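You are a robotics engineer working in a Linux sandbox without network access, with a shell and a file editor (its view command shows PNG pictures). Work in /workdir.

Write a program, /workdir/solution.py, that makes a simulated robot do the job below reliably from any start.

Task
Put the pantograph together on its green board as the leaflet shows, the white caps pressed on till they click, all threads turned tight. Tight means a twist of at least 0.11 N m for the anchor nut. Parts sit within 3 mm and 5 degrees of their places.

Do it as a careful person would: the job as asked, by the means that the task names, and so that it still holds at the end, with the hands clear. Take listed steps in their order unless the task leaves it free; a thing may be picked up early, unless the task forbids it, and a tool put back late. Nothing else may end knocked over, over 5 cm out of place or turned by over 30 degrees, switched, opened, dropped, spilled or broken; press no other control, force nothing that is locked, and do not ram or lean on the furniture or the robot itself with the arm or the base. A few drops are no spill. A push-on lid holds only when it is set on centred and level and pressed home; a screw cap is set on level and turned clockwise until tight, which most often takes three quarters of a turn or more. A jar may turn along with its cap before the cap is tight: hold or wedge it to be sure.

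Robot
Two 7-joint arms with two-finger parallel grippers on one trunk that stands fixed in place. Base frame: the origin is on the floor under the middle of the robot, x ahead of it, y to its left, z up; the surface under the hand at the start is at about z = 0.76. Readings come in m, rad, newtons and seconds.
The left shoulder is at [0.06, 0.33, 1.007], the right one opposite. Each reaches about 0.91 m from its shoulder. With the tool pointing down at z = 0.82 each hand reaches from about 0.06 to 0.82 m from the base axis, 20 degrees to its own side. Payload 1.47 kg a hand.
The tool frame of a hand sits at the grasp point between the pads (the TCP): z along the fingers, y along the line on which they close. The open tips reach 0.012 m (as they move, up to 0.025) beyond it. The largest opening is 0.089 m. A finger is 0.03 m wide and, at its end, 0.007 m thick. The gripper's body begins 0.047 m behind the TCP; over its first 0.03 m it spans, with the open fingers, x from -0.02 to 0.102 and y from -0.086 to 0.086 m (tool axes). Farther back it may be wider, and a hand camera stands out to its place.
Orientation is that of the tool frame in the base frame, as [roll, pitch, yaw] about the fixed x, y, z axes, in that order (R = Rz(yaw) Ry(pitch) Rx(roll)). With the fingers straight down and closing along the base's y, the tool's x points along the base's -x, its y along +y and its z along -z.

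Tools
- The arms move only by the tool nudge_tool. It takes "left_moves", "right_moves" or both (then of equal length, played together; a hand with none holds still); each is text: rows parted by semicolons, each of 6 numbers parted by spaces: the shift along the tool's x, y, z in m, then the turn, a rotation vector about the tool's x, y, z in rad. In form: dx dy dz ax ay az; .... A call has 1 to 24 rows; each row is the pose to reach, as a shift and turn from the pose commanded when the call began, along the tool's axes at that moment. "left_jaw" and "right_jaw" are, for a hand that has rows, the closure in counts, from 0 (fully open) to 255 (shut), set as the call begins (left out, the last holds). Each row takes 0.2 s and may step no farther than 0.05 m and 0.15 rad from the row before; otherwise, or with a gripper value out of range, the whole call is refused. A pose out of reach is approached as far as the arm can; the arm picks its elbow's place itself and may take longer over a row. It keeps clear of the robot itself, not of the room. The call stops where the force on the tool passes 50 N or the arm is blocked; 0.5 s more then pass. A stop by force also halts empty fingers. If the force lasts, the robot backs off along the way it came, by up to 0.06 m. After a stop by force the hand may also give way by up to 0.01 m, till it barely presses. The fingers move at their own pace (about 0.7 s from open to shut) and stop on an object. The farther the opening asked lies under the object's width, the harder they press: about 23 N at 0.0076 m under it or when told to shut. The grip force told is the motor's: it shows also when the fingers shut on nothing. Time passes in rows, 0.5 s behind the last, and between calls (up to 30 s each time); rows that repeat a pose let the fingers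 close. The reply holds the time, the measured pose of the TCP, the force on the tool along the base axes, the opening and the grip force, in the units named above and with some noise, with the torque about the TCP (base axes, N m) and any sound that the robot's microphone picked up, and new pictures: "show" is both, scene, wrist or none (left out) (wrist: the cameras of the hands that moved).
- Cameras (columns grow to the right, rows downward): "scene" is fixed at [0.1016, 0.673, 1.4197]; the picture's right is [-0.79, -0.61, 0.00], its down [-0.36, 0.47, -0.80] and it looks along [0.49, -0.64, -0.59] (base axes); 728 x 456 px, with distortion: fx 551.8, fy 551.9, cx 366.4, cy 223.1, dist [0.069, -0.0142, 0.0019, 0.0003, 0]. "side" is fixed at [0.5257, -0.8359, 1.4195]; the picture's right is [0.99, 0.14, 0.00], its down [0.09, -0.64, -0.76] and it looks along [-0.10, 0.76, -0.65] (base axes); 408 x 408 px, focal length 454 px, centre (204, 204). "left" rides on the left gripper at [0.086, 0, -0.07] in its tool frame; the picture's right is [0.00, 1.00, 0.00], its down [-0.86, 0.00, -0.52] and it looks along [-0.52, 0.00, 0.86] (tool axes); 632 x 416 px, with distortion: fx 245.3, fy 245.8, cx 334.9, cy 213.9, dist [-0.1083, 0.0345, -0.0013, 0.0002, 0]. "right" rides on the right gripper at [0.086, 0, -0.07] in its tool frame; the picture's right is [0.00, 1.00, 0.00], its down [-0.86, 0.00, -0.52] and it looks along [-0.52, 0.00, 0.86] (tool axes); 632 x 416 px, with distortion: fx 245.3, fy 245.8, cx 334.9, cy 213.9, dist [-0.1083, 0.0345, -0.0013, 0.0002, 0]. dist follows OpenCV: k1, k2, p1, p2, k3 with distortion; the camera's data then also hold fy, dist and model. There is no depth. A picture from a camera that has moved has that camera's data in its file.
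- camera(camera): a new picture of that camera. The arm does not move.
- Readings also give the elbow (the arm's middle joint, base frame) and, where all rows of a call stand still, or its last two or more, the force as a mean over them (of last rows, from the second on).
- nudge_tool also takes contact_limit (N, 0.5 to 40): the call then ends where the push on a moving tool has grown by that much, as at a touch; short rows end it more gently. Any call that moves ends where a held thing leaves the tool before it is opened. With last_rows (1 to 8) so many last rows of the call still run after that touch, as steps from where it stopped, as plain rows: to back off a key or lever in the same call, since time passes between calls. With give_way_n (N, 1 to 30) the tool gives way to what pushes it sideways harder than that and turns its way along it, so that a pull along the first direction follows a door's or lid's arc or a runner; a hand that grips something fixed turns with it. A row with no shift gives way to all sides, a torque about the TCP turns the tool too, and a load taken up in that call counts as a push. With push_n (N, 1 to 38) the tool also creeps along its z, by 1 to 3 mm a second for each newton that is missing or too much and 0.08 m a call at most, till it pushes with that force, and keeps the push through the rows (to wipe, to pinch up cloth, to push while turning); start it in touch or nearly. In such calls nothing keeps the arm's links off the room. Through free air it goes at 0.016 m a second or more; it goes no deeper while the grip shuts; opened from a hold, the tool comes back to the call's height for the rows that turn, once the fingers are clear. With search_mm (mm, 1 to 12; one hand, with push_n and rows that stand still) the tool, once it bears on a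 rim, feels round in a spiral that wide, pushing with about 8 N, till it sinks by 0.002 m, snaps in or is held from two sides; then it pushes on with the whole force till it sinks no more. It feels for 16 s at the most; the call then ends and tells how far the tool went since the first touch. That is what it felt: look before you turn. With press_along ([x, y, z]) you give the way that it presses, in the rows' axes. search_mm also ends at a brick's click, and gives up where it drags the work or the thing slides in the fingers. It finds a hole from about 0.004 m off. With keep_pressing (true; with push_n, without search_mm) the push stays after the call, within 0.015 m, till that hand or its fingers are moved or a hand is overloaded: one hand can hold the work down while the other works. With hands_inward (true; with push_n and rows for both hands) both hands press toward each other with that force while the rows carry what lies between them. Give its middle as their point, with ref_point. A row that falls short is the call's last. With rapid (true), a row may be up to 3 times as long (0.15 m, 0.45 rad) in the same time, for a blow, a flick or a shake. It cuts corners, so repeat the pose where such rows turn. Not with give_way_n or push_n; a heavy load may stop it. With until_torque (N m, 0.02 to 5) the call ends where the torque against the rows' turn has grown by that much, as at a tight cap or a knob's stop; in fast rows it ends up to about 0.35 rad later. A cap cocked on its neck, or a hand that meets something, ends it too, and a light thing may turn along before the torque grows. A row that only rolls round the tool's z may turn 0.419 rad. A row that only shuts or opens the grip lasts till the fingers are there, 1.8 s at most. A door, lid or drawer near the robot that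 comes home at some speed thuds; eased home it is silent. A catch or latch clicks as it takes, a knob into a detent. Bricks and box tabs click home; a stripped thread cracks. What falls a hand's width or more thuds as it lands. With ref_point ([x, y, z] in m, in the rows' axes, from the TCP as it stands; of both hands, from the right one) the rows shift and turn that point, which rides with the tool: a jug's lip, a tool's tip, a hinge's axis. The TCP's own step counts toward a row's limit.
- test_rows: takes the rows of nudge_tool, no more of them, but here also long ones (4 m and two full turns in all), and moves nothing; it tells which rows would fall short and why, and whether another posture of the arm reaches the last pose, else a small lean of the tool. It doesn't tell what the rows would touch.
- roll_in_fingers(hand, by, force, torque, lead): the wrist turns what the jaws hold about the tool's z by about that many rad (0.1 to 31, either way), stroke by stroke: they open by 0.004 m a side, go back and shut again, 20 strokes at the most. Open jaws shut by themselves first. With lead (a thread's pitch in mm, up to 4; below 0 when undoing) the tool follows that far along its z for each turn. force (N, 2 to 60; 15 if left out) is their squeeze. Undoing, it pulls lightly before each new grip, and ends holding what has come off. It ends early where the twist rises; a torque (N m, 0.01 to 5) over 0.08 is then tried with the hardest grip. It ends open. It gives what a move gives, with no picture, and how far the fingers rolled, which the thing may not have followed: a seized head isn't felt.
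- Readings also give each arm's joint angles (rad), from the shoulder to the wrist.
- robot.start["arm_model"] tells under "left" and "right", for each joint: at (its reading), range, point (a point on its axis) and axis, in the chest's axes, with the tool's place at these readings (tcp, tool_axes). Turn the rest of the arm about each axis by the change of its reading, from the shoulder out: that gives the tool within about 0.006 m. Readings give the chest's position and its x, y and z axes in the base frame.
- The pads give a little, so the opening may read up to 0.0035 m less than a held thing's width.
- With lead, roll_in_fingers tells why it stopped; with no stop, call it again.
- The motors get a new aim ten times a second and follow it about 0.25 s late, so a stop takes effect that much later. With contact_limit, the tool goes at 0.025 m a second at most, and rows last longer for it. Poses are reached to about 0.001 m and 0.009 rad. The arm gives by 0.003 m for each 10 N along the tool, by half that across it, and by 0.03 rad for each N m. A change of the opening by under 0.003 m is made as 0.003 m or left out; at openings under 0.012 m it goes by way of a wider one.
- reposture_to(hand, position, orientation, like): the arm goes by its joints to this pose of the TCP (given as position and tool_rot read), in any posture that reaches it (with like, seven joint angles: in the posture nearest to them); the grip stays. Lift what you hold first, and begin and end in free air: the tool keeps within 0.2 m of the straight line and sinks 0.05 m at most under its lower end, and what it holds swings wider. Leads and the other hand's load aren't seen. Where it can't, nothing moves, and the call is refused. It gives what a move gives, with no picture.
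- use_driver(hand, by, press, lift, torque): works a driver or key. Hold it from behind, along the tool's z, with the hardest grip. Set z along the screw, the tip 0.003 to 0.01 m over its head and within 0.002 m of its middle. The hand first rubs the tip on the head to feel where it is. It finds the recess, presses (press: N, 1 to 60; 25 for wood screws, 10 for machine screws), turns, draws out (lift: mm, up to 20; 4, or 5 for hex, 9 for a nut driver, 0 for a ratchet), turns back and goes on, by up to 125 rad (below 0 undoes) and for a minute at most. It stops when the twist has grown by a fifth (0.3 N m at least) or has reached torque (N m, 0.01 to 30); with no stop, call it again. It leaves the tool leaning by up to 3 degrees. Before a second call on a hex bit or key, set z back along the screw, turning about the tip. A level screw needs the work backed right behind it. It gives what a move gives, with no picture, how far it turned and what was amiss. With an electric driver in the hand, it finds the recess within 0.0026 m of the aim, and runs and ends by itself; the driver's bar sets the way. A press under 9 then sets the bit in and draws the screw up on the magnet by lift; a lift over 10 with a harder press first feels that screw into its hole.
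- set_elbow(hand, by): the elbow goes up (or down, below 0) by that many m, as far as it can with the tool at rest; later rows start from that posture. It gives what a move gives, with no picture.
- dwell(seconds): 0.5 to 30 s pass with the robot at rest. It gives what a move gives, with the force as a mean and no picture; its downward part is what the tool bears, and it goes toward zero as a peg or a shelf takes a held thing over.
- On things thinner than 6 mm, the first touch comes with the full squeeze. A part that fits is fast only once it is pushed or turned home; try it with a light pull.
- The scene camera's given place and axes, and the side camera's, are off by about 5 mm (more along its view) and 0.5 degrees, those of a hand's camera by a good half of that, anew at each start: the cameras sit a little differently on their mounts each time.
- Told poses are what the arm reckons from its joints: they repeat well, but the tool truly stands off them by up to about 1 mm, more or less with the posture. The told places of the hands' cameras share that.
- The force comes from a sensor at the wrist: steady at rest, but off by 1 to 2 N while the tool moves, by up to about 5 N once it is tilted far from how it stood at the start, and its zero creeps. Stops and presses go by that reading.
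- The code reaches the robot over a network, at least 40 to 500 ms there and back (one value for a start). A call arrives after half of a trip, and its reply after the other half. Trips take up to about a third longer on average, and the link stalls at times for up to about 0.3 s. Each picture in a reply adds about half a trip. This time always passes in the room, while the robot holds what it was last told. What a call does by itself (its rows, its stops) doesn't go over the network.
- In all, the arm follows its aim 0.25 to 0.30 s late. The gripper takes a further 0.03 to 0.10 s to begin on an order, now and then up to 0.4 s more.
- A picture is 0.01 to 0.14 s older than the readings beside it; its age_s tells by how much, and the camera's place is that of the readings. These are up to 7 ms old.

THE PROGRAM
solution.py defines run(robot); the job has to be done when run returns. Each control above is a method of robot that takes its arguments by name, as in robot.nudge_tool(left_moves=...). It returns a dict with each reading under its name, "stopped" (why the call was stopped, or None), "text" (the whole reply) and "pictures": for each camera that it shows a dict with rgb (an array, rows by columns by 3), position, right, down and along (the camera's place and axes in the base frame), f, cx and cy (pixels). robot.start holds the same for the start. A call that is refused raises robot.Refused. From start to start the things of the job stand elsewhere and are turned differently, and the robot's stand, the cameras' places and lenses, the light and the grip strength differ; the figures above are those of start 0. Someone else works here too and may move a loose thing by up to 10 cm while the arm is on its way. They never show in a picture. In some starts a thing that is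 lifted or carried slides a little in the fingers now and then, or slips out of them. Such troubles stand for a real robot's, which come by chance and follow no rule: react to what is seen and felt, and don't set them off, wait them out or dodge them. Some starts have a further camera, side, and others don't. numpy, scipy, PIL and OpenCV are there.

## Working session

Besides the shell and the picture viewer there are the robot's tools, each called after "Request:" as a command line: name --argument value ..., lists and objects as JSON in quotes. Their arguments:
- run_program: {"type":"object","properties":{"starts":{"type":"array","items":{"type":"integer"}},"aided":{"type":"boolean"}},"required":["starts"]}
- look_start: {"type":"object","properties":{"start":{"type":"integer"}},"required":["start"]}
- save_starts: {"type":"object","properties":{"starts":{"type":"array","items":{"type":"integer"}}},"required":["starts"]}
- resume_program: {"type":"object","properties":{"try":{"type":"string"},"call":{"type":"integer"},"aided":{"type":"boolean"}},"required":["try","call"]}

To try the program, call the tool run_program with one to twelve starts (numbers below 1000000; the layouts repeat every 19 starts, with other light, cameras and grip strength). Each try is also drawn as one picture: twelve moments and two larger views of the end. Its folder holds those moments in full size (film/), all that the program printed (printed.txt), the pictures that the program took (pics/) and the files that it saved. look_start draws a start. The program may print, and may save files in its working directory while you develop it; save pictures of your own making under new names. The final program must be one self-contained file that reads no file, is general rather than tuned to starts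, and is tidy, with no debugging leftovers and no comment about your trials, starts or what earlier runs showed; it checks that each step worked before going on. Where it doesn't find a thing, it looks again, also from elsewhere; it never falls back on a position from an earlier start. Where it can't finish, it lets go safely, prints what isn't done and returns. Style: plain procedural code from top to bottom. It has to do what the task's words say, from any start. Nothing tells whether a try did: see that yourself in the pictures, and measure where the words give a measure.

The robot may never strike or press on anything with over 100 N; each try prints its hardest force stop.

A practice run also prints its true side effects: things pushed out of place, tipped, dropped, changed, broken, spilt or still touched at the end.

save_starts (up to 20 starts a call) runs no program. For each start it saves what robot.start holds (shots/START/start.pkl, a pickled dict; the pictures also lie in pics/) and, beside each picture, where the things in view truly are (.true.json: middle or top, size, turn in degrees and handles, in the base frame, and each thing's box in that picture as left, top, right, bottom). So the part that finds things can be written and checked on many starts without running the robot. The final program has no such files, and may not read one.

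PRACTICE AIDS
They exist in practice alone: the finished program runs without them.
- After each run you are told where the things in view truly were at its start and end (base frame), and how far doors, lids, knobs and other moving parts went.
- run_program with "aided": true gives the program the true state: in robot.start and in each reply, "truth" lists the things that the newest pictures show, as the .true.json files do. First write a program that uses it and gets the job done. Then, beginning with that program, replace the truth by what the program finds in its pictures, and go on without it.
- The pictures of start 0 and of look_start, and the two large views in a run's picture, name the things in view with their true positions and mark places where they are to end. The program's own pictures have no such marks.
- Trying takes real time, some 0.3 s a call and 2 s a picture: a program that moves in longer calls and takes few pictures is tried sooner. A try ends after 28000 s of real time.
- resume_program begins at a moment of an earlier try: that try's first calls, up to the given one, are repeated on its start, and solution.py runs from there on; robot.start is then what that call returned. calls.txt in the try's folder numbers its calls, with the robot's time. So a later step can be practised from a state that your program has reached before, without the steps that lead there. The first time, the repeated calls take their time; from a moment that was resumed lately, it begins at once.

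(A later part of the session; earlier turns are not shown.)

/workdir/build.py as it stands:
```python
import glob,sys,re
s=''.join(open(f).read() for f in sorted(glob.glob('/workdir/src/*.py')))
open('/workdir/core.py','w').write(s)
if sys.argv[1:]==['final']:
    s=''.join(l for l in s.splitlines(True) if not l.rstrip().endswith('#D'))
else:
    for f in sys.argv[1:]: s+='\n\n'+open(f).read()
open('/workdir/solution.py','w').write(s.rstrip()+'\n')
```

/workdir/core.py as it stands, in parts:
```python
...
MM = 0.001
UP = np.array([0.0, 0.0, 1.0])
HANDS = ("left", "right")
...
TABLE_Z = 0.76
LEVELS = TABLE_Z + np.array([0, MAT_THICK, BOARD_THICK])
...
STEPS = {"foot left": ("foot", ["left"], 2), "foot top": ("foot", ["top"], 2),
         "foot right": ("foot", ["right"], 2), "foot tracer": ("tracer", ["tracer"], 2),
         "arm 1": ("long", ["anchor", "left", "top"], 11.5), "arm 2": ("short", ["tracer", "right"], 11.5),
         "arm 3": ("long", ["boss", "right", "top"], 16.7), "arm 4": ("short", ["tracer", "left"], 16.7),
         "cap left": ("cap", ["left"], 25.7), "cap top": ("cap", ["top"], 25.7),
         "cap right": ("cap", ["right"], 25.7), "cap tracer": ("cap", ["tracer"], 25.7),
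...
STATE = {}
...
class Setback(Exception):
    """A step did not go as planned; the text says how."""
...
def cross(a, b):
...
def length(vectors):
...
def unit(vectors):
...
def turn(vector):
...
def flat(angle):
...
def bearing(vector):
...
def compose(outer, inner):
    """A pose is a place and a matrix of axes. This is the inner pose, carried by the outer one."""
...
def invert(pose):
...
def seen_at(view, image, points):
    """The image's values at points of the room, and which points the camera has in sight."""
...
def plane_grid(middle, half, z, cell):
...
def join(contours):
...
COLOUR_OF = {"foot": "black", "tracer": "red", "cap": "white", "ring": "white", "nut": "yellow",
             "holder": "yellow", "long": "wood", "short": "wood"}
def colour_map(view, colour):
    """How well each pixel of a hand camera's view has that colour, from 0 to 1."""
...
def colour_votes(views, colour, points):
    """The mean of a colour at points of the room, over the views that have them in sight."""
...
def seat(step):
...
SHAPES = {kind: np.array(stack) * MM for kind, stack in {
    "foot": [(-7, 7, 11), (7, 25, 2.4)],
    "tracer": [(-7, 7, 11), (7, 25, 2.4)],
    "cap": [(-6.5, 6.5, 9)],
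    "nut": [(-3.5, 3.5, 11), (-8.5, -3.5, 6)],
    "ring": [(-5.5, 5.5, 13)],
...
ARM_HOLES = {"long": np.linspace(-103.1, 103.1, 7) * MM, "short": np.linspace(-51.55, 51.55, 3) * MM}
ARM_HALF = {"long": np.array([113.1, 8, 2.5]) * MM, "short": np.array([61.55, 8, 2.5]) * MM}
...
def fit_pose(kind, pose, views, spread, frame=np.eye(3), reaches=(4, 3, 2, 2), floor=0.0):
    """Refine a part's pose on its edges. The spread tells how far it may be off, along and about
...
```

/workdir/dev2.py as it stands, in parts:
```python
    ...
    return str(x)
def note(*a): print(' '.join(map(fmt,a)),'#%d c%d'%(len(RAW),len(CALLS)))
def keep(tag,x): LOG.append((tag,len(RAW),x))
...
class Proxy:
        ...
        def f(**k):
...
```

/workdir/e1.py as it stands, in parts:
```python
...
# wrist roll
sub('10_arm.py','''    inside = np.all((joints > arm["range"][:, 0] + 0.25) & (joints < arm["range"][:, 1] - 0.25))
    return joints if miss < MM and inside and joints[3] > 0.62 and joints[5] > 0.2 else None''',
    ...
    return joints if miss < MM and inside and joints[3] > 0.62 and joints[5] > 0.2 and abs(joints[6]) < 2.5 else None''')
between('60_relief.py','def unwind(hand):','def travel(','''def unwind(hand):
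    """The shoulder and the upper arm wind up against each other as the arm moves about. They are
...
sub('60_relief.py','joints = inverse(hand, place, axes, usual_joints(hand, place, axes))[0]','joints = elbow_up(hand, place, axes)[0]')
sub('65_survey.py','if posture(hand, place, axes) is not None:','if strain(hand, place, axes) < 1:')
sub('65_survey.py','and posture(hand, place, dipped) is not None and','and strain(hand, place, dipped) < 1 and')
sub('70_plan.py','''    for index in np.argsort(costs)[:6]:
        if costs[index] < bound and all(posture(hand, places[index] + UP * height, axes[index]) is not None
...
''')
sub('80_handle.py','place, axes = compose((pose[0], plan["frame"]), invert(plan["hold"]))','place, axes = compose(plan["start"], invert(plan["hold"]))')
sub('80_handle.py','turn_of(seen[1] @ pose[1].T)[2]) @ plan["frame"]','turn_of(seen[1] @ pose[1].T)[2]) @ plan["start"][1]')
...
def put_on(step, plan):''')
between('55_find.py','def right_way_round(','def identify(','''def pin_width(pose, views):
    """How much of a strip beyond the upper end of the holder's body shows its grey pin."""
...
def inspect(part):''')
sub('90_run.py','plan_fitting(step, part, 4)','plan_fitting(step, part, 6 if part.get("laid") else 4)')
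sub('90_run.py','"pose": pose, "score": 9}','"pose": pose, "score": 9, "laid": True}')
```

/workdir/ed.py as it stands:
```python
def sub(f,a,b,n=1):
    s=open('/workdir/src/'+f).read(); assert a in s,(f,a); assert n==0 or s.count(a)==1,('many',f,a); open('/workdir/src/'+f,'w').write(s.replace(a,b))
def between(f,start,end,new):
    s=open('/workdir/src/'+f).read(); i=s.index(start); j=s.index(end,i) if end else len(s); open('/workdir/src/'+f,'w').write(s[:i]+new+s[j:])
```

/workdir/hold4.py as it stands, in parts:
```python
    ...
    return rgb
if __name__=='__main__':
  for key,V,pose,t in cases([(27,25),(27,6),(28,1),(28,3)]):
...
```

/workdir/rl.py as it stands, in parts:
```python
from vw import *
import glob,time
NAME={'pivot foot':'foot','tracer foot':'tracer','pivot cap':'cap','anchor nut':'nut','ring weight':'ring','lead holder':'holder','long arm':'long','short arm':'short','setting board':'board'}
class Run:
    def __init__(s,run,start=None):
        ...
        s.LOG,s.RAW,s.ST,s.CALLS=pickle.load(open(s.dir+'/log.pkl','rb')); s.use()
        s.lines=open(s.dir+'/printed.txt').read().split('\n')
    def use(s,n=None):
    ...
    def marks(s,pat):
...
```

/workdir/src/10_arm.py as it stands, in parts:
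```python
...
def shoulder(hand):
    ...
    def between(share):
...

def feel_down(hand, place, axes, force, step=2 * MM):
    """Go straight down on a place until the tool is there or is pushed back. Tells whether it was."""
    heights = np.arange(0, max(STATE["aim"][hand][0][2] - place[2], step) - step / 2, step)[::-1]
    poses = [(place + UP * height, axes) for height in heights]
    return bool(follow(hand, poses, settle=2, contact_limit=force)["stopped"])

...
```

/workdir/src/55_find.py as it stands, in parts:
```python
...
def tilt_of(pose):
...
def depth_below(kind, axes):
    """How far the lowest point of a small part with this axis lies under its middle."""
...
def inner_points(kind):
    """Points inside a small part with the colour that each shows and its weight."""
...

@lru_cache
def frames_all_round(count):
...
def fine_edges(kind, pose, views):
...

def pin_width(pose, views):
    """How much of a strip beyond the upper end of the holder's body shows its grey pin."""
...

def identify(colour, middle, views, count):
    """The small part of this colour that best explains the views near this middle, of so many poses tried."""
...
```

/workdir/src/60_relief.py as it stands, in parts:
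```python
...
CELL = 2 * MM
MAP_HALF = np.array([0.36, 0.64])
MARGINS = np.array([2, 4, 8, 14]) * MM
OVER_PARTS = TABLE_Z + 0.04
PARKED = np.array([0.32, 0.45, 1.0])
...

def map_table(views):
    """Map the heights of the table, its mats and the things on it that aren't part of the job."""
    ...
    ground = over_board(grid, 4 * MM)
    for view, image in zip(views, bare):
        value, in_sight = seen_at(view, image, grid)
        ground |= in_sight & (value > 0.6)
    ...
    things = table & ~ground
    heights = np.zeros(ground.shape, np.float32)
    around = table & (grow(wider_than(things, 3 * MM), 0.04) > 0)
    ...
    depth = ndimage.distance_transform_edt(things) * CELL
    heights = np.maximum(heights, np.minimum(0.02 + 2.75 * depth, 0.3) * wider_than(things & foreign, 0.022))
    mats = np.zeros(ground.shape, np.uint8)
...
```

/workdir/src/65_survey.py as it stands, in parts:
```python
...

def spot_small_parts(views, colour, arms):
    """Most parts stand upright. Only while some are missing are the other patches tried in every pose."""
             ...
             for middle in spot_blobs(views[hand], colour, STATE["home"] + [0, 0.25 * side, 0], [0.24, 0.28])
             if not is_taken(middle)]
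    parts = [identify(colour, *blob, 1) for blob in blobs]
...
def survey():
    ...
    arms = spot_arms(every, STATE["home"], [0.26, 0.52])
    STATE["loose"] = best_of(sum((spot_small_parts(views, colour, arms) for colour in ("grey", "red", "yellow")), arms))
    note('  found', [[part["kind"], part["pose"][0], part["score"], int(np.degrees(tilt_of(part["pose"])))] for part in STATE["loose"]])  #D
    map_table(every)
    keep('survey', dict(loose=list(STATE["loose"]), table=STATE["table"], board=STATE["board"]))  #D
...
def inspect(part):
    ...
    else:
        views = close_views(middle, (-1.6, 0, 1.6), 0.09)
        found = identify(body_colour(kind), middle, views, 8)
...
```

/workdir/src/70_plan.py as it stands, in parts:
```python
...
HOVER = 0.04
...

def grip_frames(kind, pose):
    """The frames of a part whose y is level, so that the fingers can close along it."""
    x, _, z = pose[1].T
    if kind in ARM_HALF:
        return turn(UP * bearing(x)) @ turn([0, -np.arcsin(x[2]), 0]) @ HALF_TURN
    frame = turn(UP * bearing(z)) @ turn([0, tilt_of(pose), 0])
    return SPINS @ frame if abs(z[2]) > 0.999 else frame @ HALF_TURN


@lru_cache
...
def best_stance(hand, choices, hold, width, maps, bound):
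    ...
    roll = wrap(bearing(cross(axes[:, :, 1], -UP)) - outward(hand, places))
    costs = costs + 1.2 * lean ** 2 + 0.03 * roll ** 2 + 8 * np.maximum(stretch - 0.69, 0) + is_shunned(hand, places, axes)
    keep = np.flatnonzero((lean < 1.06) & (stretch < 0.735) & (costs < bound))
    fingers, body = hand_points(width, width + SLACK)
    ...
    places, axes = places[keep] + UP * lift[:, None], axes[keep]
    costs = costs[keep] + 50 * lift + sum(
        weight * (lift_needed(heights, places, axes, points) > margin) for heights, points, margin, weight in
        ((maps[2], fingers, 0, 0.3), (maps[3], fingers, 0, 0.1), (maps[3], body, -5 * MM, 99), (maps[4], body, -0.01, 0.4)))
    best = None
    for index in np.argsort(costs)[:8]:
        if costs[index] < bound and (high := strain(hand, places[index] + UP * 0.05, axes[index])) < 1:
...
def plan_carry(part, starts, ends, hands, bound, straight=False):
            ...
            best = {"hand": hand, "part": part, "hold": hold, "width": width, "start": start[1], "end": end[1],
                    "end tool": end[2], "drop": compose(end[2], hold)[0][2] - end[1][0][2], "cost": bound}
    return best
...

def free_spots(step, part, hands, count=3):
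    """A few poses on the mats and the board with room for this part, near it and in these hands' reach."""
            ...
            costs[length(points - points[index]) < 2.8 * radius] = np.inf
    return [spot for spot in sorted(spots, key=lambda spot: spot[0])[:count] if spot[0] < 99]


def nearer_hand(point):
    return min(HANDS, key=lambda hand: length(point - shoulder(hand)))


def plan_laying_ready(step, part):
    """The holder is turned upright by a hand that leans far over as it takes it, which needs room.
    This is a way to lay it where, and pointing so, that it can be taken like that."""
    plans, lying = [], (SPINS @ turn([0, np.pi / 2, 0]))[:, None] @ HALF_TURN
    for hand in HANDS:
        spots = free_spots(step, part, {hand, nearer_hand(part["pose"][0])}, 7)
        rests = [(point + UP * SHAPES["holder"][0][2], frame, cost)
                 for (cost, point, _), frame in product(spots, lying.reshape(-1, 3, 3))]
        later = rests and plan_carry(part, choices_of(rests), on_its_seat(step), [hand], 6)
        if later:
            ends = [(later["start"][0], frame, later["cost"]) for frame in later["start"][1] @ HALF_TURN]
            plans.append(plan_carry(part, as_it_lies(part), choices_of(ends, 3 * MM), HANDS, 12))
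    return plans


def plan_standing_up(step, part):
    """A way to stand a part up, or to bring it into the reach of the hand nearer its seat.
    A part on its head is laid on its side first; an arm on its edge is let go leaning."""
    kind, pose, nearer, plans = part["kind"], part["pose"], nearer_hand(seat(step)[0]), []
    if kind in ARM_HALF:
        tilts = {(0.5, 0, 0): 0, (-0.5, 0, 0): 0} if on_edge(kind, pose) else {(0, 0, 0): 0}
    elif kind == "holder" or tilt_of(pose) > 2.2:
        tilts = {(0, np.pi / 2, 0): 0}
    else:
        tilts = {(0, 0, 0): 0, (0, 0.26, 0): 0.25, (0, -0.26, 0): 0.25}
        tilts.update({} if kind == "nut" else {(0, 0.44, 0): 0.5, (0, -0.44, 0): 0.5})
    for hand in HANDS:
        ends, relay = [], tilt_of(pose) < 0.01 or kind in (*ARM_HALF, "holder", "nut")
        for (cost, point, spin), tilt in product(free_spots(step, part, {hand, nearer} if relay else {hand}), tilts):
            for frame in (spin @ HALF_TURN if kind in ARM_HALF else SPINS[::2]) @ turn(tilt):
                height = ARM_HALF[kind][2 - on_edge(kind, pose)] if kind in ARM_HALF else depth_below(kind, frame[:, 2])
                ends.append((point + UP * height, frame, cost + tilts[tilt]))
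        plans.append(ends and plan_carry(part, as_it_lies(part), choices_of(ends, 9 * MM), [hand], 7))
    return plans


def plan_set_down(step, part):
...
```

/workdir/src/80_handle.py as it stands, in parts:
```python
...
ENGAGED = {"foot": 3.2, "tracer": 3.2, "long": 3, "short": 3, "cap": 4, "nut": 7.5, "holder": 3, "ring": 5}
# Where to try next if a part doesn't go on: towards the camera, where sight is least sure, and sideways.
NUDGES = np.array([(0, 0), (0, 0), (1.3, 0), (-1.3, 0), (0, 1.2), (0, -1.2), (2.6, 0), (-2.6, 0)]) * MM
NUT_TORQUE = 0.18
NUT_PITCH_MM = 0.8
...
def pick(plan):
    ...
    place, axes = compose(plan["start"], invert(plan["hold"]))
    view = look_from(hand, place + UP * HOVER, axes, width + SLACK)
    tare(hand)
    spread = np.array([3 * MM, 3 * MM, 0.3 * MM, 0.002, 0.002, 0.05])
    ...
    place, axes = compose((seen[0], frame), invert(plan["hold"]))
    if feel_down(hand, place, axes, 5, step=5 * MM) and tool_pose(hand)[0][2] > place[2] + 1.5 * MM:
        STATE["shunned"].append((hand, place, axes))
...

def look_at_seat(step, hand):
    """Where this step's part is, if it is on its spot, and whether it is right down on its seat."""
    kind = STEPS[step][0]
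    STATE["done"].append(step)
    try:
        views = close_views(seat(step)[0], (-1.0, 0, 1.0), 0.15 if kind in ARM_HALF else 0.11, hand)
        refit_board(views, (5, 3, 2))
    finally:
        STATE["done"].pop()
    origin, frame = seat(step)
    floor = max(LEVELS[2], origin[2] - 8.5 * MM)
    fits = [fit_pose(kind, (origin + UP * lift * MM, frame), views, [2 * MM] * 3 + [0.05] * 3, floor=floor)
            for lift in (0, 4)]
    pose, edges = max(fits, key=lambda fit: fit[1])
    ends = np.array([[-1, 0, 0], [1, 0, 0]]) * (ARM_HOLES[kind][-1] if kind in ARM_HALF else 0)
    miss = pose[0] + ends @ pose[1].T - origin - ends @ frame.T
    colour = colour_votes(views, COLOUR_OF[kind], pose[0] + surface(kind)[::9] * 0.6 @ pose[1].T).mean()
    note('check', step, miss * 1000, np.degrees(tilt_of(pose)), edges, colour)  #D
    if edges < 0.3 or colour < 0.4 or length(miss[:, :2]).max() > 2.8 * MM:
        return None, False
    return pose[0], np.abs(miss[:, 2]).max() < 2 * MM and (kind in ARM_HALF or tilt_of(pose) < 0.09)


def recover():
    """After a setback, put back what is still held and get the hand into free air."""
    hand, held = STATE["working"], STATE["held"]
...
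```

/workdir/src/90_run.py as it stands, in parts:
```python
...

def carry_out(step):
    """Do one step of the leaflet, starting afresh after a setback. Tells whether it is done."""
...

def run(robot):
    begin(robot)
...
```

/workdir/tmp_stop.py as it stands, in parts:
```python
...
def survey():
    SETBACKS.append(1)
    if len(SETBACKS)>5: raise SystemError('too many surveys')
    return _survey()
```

```bash
cd /workdir && cat > e2.py <<'EOF'
from ed import *
between('70_plan.py','def grip_frames(','@lru_cache','''def grip_frames(kind, pose):
    """The frames of a part along whose y the fingers can close."""
    if kind in ARM_HALF:
        x = pose[1][:, 0]
        return turn(UP * bearing(x)) @ turn([0, -np.arcsin(x[2]), 0]) @ HALF_TURN
    return turn(UP * bearing(pose[1][:, 2])) @ turn([0, tilt_of(pose), 0]) @ SPINS


''')
sub('70_plan.py','''    costs = costs + 1.2 * lean ** 2 + 0.03 * roll ** 2 + 8 * np.maximum(stretch - 0.69, 0) + is_shunned(hand, places, axes)
''','''    costs = (costs + 1.2 * lean ** 2 + 0.5 * np.abs(axes[:, 2, 1]) + 0.03 * roll ** 2
             + 8 * np.maximum(stretch - 0.69, 0) + is_shunned(hand, places, axes))
''')
sub('70_plan.py','''    costs = costs[keep] + 50 * lift + sum(
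        weight * (lift_needed(heights, places, axes, points) > margin) for heights, points, margin, weight in
        ((maps[2], fingers, 0, 0.3), (maps[3], fingers, 0, 0.1), (maps[3], body, -5 * MM, 99), (maps[4], body, -0.01, 0.4)))
''','''    costs = costs[keep] + 50 * lift
    for heights, points, room, cost in ((maps[2], fingers, 0, 0.3), (maps[3], fingers, 0, 0.1), (maps[1], body, 2 * MM, 99),
                                        (maps[3], body, 5 * MM, 2), (maps[4], body, 10 * MM, 0.4)):
        costs += cost * (lift_needed(heights, places, axes, points) > -room)
''')
between('70_plan.py','def nearer_hand(',None,'''def nearer_hand(point):
    return min(HANDS, key=lambda hand: length(point - shoulder(hand)))


def put_aside(step, part, hands, lying=False):
    """Poses in which to leave a part on a free spot. One that is let go a little tilted rights itself,
    and so does an arm that was on its edge."""
    kind, edge = part["kind"], on_edge(part["kind"], part["pose"])
    if kind in ARM_HALF:
        tilts = [(0.5, 0, 0), (-0.5, 0, 0)] if edge else [(0, 0, 0)]
    else:
        angles = [np.pi / 2] if lying else [0, 0.26] if kind == "nut" else [0, 0.26, 0.44]
        tilts = {(0, angle * side, 0) for angle in angles for side in (1, -1)}
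    poses = []
    for (cost, point, spin), tilt in product(free_spots(step, part, hands, 7 if lying else 3), tilts):
        for frame in (spin @ HALF_TURN if kind in ARM_HALF else SPINS[::2 - lying]) @ turn(tilt):
            height = ARM_HALF[kind][2 - edge] if kind in ARM_HALF else depth_below(kind, frame[:, 2])
            poses.append((point + UP * height, frame, cost + abs(tilt[1]) * (not lying)))
    return choices_of(poses, 9 * MM)


def plan_laying_ready(step, part, hand):
    """A part is turned upright by a hand that leans far over as it takes it. This is a way
    to lay it where there is room for that, and pointing so that this hand can do it."""
    rests = put_aside(step, part, {hand, nearer_hand(part["pose"][0])}, lying=True)
    goal = on_its_seat("holder") if part["kind"] == "holder" else put_aside(step, part, {hand})
    later = plan_carry(part, (*rests[:3], 0), goal, [hand], 6)
    if not later:
        return None
    ends = choices_of(((later["start"][0], frame, later["cost"]) for frame in later["start"][1] @ HALF_TURN), rests[3])
    return plan_carry(part, as_it_lies(part), ends, HANDS, 12)


def plan_set_down(step, part):
    """A way to stand a part up, to bring it into the reach of the hand nearer its seat, or else to lay it ready."""
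    kind, plans = part["kind"], []
    relay = kind in (*ARM_HALF, "nut") or tilt_of(part["pose"]) < 0.01
    for hand in HANDS * (kind != "holder"):
        ends = put_aside(step, part, {hand, nearer_hand(seat(step)[0]) if relay else hand})
        plans.append(plan_carry(part, as_it_lies(part), ends, [hand], 7))
    if kind in SHAPES and not any(plans):
        plans = [plan_laying_ready(step, part, hand) for hand in HANDS]
    return min(filter(None, plans), key=lambda plan: plan["cost"], default=None)
''')
sub('70_plan.py','''def free_spots(step, part, hands, count=3):''','''def free_spots(step, part, hands, count):''')
sub('70_plan.py','''    return [spot for spot in sorted(spots, key=lambda spot: spot[0])[:count] if spot[0] < 99]''','''    return sorted(spots, key=lambda spot: spot[0])[:count]''')
sub('10_arm.py','''def feel_down(hand, place, axes, force, step=2 * MM):
    """Go straight down on a place until the tool is there or is pushed back. Tells whether it was."""
    heights = np.arange(0, max(STATE["aim"][hand][0][2] - place[2], step) - step / 2, step)[::-1]
    poses = [(place + UP * height, axes) for height in heights]''','''def feel_down(hand, place, axes, force, step=2 * MM, above=UP):
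    """Go straight down on a place until the tool is there or is pushed back. Tells whether it was."""
    heights = np.arange(0, max((STATE["aim"][hand][0] - place) @ above, step) - step / 2, step)[::-1]
    poses = [(place + above * height, axes) for height in heights]''')
sub('80_handle.py','''    view = look_from(hand, place + UP * HOVER, axes, width + SLACK)
''','''    above = unit(UP - axes[2, 1] * axes[:, 1])
    view = look_from(hand, place + above * HOVER, axes, width + SLACK)
''')
sub('80_handle.py','feel_down(hand, place, axes, 5, step=5 * MM) and tool_pose','feel_down(hand, place, axes, 5, 5 * MM, above) and tool_pose')
between('80_handle.py','# Where to try next','NUT_TORQUE','''# Where to try in turn until a part goes on: a spiral, longer along the camera's view, where sight is least sure.
NUDGES = flat(np.pi + 2.4 * (np.arange(16) - 1))[:, :2] * np.sqrt(np.arange(16))[:, None] * [0.6 * MM, 0.4 * MM] - [0.3 * MM, 0]
''')
between('55_find.py','def pin_width(','def identify(','''def dark_point(pose, views):
    """How clearly the views show the holder's lead, a thin dark line, at the lower end of this pose."""
    along, across, total = np.arange(22.5, 26.1, 0.5)[:, None] * MM, np.arange(-3.5, 3.6, 0.25)[:, None, None] * MM, 0.0
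    for view in views:
        side = unit(cross(pose[1][:, 2], pose[0] - view["place"]))
        rgb, in_sight = seen_at(view, view["rgb"], pose[0] - along * pose[1][:, 2] + across * side)
        light = np.log(rgb.sum(-1) + 20).mean(1)
        total += (np.minimum(light[:-16], light[16:]) - light[8:-8]).max() * in_sight.all()
    return total


def right_way_round(kind, pose, views):
    ways = pose, (pose[0], pose[1] * [1, -1, -1])
    if kind == "ring":
        return max(ways, key=lambda way: way[1][2, 2])
    if kind == "holder":
        note('  ends', kind, [dark_point(way, views) for way in ways])  #D
        ways = [max(ways, key=lambda way: dark_point(way, views))]
    if kind in ("foot", "tracer"):
        return pose
    fits = [fit_pose(kind, way, views, [2 * MM] * 3 + [0.1] * 3, reaches=(3, 2, 2))[0] for way in ways]
    note('  ends', kind, [fine_edges(kind, way, views) for way in fits])  #D
    return max(fits, key=lambda way: fine_edges(kind, way, views))


''')
sub('65_survey.py','''close_views(middle, (-1.6, 0, 1.6), 0.09)''','''close_views(middle, np.linspace(-1.6, 1.6, 5 if kind == "holder" else 3), 0.09)''')
# ground
between('60_relief.py','def map_table(views):','''    heights = np.zeros(ground.shape''','''def bare(view):
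    return sum(colour_map(view, name) for name in ("mat", "yellow", "lattice"))


def map_ground(views):
    """Where the table, a mat or the board is in plain sight, and where things hide the table."""
    grid = plane_grid(STATE["home"], MAP_HALF - 1e-6, TABLE_Z + 3 * MM, CELL)
    ground = over_board(grid, 4 * MM)
    for view in views:
        value, in_sight = seen_at(view, bare(view), grid)
        ground |= in_sight & (value > 0.6)
    labels = ndimage.label(ground)[0]
    ground &= (np.bincount(labels.ravel()) > 0.02 / CELL ** 2)[labels]
    # What isn't ground is floor if it lies before the table or beside it, and a thing if it lies further on.
    return ground, ndimage.minimum_filter1d(np.maximum.accumulate(ground, 0), 31, axis=1) & ~ground


def map_table(views, ground, things):
    """Map the heights of the table, its mats and the things on it that aren't part of the job."""
    grid = plane_grid(STATE["home"], MAP_HALF - 1e-6, TABLE_Z + 3 * MM, CELL)
    table, surfaces = ground | things, [bare(view) + colour_map(view, "board") for view in views]
''')
sub('60_relief.py','''        for view, image in zip(views, bare):
            value, in_sight = seen_at(view, image + colour_map(view, "board"), points)''','''        for view, image in zip(views, surfaces):
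            value, in_sight = seen_at(view, image, points)''')
sub('60_relief.py','wider_than(things & foreign, 0.022)','wider_than(things & foreign, WIDE)')
sub('60_relief.py','OVER_PARTS = ','WIDE = 0.022\nOVER_PARTS = ')
sub('65_survey.py','def spot_small_parts(views, colour, arms):','def spot_small_parts(views, colour, arms, clutter):')
sub('65_survey.py','if not is_taken(middle)]','if not is_taken(middle) and not clutter[cells(middle)]]')
sub('65_survey.py','''    STATE["loose"] = best_of(sum((spot_small_parts(views, colour, arms) for colour in ("grey", "red", "yellow")), arms))
''','''    ground, things = map_ground(every)
    small = [spot_small_parts(views, colour, arms, wider_than(things, WIDE)) for colour in ("grey", "red", "yellow")]
    STATE["loose"] = best_of(sum(small, arms))
''')
sub('65_survey.py','    map_table(every)','    map_table(every, ground, things)')
# look at the seat
between('80_handle.py','def look_at_seat(','def recover(','''def look_at_seat(step, hand):
    """The pose of this step's part, if it is on its spot, and whether it is right down on its seat."""
    kind = STEPS[step][0]
    STATE["done"].append(step)
    try:
        views = close_views(seat(step)[0], (-1.0, 0, 1.0), 0.15 if kind in ARM_HALF else 0.11, hand)
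        refit_board(views, (5, 3, 2))
    finally:
        STATE["done"].pop()
    origin, frame = seat(step)
    floor = max(LEVELS[2], origin[2] - 8.5 * MM)
    fits = [fit_pose(kind, (origin + UP * lift * MM, frame), views, [2 * MM] * 3 + [0.05] * 3, floor=floor)
            for lift in range(0, 17 if kind == "holder" else 5, 4)]
    pose, edges = max(fits, key=lambda fit: fit[1])
    ends = np.array([[-1, 0, 0], [1, 0, 0]]) * (ARM_HOLES[kind][-1] if kind in ARM_HALF else 0)
    miss = pose[0] + ends @ pose[1].T - origin - ends @ frame.T
    inside = surface(kind)[::9] * 0.6 if kind in ARM_HALF else inner_points(kind)[0][0]
    colour = colour_votes(views, "grey" if kind == "ring" else COLOUR_OF[kind], pose[0] + inside @ pose[1].T).mean()
    note('check', step, miss * 1000, np.degrees(tilt_of(pose)), edges, colour)  #D
    if edges < 0.3 or colour < 0.4 or length(miss[:, :2]).max() > 2.8 * MM:
        return None, False
    return pose, np.abs(miss[:, 2]).max() < 2 * MM and (kind in ARM_HALF or tilt_of(pose) < 0.13)


''')
between('90_run.py','def carry_out(step):','def run(robot)','''def set_down(step, part):
    """Put a part down where and how it lies better for the job."""
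    plan = plan_set_down(step, part)
    if not plan:
        STATE["phantoms"].append((part["kind"], part["pose"][0]))
        raise Setback(f"there is no way to take a {part['kind']} as it lies")
    note('SET DOWN', step, plan["hand"], plan["cost"], plan["hold"][0] * 1000, np.degrees(np.arcsin(plan["end tool"][1][2, 0])), plan["end"][0], np.degrees(tilt_of(plan["end"])), plan["drop"] * 1000)  #D
    pick(plan)
    pose = put_down(plan["hand"], *compose(plan["end"], invert(plan["hold"])))
    STATE["loose"].append({"kind": part["kind"], "pose": pose, "score": 9, "laid": True})


def carry_out(step):
    """Do one step of the leaflet, starting afresh after a setback. Tells whether it is done."""
    (kind, spots, _), fitting, fast, upset, in_doubt = STEPS[step], None, False, False, False
    for _ in range(16):
        try:
            if upset:
                recover()
                survey()
            if fitting and in_doubt:
                pose, seated = look_at_seat(step, fitting["hand"])
                if seated and (fast or kind not in ("cap", "nut")):
                    return True
                if pose and kind in ("cap", "nut"):
                    upset, fast = False, fasten(step, fitting, pose[0])
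                    continue
                if pose and spots == ["boss"]:
                    set_down(step, {"kind": kind, "pose": (pose[0], np.eye(3))})
                elif not upset:
                    survey()
            upset = fast = in_doubt = False
            part = next_part(step)
            plan = part["kind"] == kind and plan_fitting(step, part, 6 if part.get("laid") else 4)
            if plan:
                note('PLAN', step, plan["hand"], plan["cost"], plan["hold"][0] * 1000, np.degrees(np.arcsin(plan["end tool"][1][2, 0])), np.degrees(bearing(plan["end tool"][1][:, 0])), plan["drop"] * 1000, STATE["reply"]["time_s"])  #D
                fitting, in_doubt = plan, True
                fast = fit_part(step, plan)
            else:
                set_down(step, part)
        except (Setback, STATE["robot"].Refused) as setback:
            print(f"{step}: {setback}")
            upset = in_doubt = True
    return False


''')
EOF
python3 e2.py && python3 build.py dev2.py tmp_stop.py && cat > x.py <<'EOF'
from rl import *
import time
print(np.round(NUDGES*1000,1).tolist())
def show(plan):
    if not plan: print(None); return
    st=compose(plan['start'],invert(plan['hold']))
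    print(plan['hand'],round(plan['cost'],2),plan['hold'][0]*1000,'lean',np.degrees(np.arcsin(st[1][2,:2])).round(),np.degrees(np.arcsin(plan['end tool'][1][2,0])).round(),'head',np.degrees(bearing(st[1][:,0])).round(),np.degrees(bearing(plan['end tool'][1][:,0])).round(),plan['end'][0],np.degrees([bearing(plan['end'][1][:,2]),tilt_of(plan['end'])]).round(),'drop',round(plan['drop']*1000,1))
if __name__=='__main__':
  for s,n in ((0,54),(5,56)):
    R=Run(28,s); R.use(n+1); STATE['shunned']=[]
    part=[p for p in STATE['loose'] if p['kind']=='foot'][0]
    for i in range(2):
        t=time.time(); p=plan_set_down('foot right',part); show(p); print('t',time.time()-t)
        if not p or tilt_of(p['end'])<1: break
        part['pose']=p['end']
  # colours at the seat
  for r,s in ((27,25),(28,1),(28,3)):
    R=Run(r,s); out=[]
    for n,l in R.marks('^check'):
        step=l[6:l.index(' [')]; R.use(n); V=[R.view(m) for m in range(n-2,n+1)]; STATE['board']=R.RAW[min(n,len(R.RAW)-1)]['board']
        names=list(STEPS); res=[]
        for st in (step,names[min(names.index(step)+1,14)]):
            kind=STEPS[st][0]
            if kind in ARM_HALF: continue
            origin,frame=seat(st); floor = max(LEVELS[2], origin[2] - 8.5 * MM)
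            pose,edges=max([fit_pose(kind, (origin + UP * lift * MM, frame), V, [2 * MM] * 3 + [0.05] * 3, floor=floor) for lift in range(0, 17 if kind == "holder" else 5, 4)],key=lambda f:f[1])
            col=colour_votes(V, "grey" if kind == "ring" else COLOUR_OF[kind], pose[0] + inner_points(kind)[0][0] @ pose[1].T).mean()
            res.append('%s z%.1f e%.2f c%.2f'%(st,(pose[0]-origin)[2]*1000,edges,col))
        if res: out.append(' / '.join(res))
    print(r,s,*out,sep='\n  ')
EOF
python3 x.py
```

```text
[[-0.3, 0.0], [-0.9, 0.0], [0.3, -0.4], [-0.4, 0.7], [-1.0, -0.6], [1.0, 0.2], [-1.5, 0.5], [0.1, -1.0], [0.5, 1.0], [-2.0, -0.4], [1.5, -0.5], [-1.1, 1.2], [-0.9, -1.3], [1.6, 0.7], [-2.5, 0.3], [1.0, -1.3]]
right 0.94 [-9.5   0.   21.92] lean [  3. -16.] 20.0 head -41.0 30.0 [ 0.66 -0.39  0.77] [0. 0.] drop 0.0
t 1.6827681064605713
right 1.97 [-5.    0.   22.92] lean [17.  0.] 10.0 head -5.0 -15.0 [ 0.65 -0.26  0.78] [-15.  90.] drop 0.0
t 45.135239362716675
right 1.48 [-5.    0.   21.92] lean [-20.   0.] 45.0 head -15.0 60.0 [ 0.68 -0.26  0.78] [60. 25.] drop 0.0
t 0.894096851348877
27
  25
  foot left z-0.3 e0.56 c0.61 / foot top z4.7 e0.13 c0.00
  foot top z-7.1 e0.36 c0.00 / foot right z3.5 e0.18 c0.00
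  foot top z-0.4 e0.64 c0.63 / foot right z3.9 e0.15 c0.00
  foot right z-0.4 e0.64 c0.63 / foot tracer z4.6 e0.26 c0.00
  foot tracer z-0.7 e0.72 c0.83
  cap left z-0.8 e0.25 c0.00
  cap left z0.4 e0.73 c0.84 / cap top z-1.3 e0.34 c0.07
  cap top z0.3 e0.75 c0.87 / cap right z0.5 e0.38 c0.00
  cap right z0.3 e0.79 c0.83 / cap tracer z-2.3 e0.50 c0.02
  cap tracer z0.4 e0.78 c0.77 / nut z-0.4 e0.44 c0.32
  nut z1.8 e0.63 c0.75 / holder z4.2 e0.42 c0.00
  holder z0.0 e0.71 c0.90 / ring z2.9 e0.31 c0.02
  ring z-0.3 e0.68 c0.79 / ring z-0.3 e0.68 c0.79
28
  1
  foot left z-0.6 e0.56 c0.68 / foot top z1.5 e0.13 c0.00
  foot top z-0.4 e0.58 c0.70 / foot right z0.6 e0.12 c0.00
  foot right z-1.0 e0.62 c0.66 / foot tracer z5.3 e0.23 c0.00
  foot tracer z-0.8 e0.71 c0.88
  cap left z0.5 e0.30 c0.01
  cap left z1.2 e0.79 c0.85 / cap top z0.0 e0.32 c0.09
  cap left z0.1 e0.79 c0.87 / cap top z1.1 e0.36 c0.03
  cap top z-0.2 e0.77 c0.87 / cap right z0.5 e0.28 c0.00
  cap right z-0.2 e0.71 c0.82 / cap tracer z0.7 e0.41 c0.05
  cap tracer z0.3 e0.75 c0.81 / nut z-0.8 e0.51 c0.22
  nut z0.8 e0.64 c0.88 / holder z14.7 e0.41 c0.00
  holder z9.3 e0.26 c0.18 / ring z3.6 e0.22 c0.04
  holder z9.5 e0.70 c0.85 / ring z-0.6 e0.27 c0.03
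28
  3
  foot left z-0.5 e0.56 c0.67 / foot top z1.0 e0.18 c0.00
  foot top z-0.6 e0.54 c0.70 / foot right z0.5 e0.19 c0.00
  foot right z-0.6 e0.56 c0.65 / foot tracer z4.5 e0.25 c0.00
  foot tracer z-0.6 e0.67 c0.83
  cap left z-0.8 e0.21 c0.01
  cap left z0.3 e0.75 c0.86 / cap top z4.4 e0.35 c0.07
  cap top z0.3 e0.74 c0.86 / cap right z1.1 e0.33 c0.00
  cap right z1.3 e0.71 c0.82 / cap tracer z4.1 e0.43 c0.02
  cap right z0.0 e0.73 c0.82 / cap tracer z4.1 e0.45 c0.00
  cap tracer z1.2 e0.75 c0.84 / nut z1.1 e0.45 c0.18
  cap tracer z-0.0 e0.71 c0.81 / nut z0.2 e0.43 c0.15
  nut z0.4 e0.62 c0.81 / holder z13.2 e0.38 c0.00
  holder z-0.7 e0.68 c0.91 / ring z3.0 e0.29 c0.02
  ring z-0.8 e0.60 c0.81 / ring z-0.8 e0.60 c0.81
```

```bash
cd /workdir && python3 - <<'EOF'
from ed import *
sub('80_handle.py','colour < 0.4 or','colour < 0.45 or')
sub('80_handle.py','''    return pose, np.abs(miss[:, 2]).max() < 2 * MM and (kind in ARM_HALF or tilt_of(pose) < 0.13)''','''    return pose, np.abs(miss[:, 2]).max() < (1.6 if kind in ("foot", "tracer") else 2.4) * MM and tilt_of(pose) < 0.13''')
s=open('dev2.py').read()
s=s.replace('''def note(*a): print(' '.join(map(fmt,a)),'#%d c%d'%(len(RAW),len(CALLS)))''','''import builtins
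NOTES=open('notes.txt','w')
def note(*a): builtins.print(' '.join(map(fmt,a)),'#%d c%d'%(len(RAW),len(CALLS)),file=NOTES,flush=True)
def print(*a):
    builtins.print(*a); note('!!',*a)''')
open('dev2.py','w').write(s)
s=open('rl.py').read()
s=s.replace("open(s.dir+'/printed.txt')","open(s.dir+('/notes.txt' if os.path.exists(s.dir+'/notes.txt') else '/printed.txt'))").replace('import glob,time','import glob,time,os')
open('rl.py','w').write(s)
EOF
cat > nt.sh <<'EOF'
# nt.sh RUN START [from-pattern] : condensed notes
f=$(ls -d runs/$(printf %03d $1)_start$2)/notes.txt
grep -v "^   board\|^   in hand\|blobs\|^   level\|^  arm\|^hover\|^gripped\|^  ends cap\|rolled None" $f | sed -n "/${3:-.}/,\$p" | cut -c1-${4:-170} | sed -E 's/ c[0-9]+$//; s/\[\[([^]]*)\] \[\1\]\]/[\1]/; s/ \[0\.[0-9]+( 0\.[0-9]+)+\] #/ #/' | awk '/^   touch/{printf "%s",$0; gsub(/.*/,""); t=1; next} {print}' | sed -E 's/\] \[[^]]*\] #[0-9]+   eased ([-0-9.]+) \[[^]]*\]/] eased \1/'
EOF
sed -i 's/len(SETBACKS)>5/len(SETBACKS)>6/' tmp_stop.py; python3 build.py dev2.py tmp_stop.py
```

```text
(no output)
```

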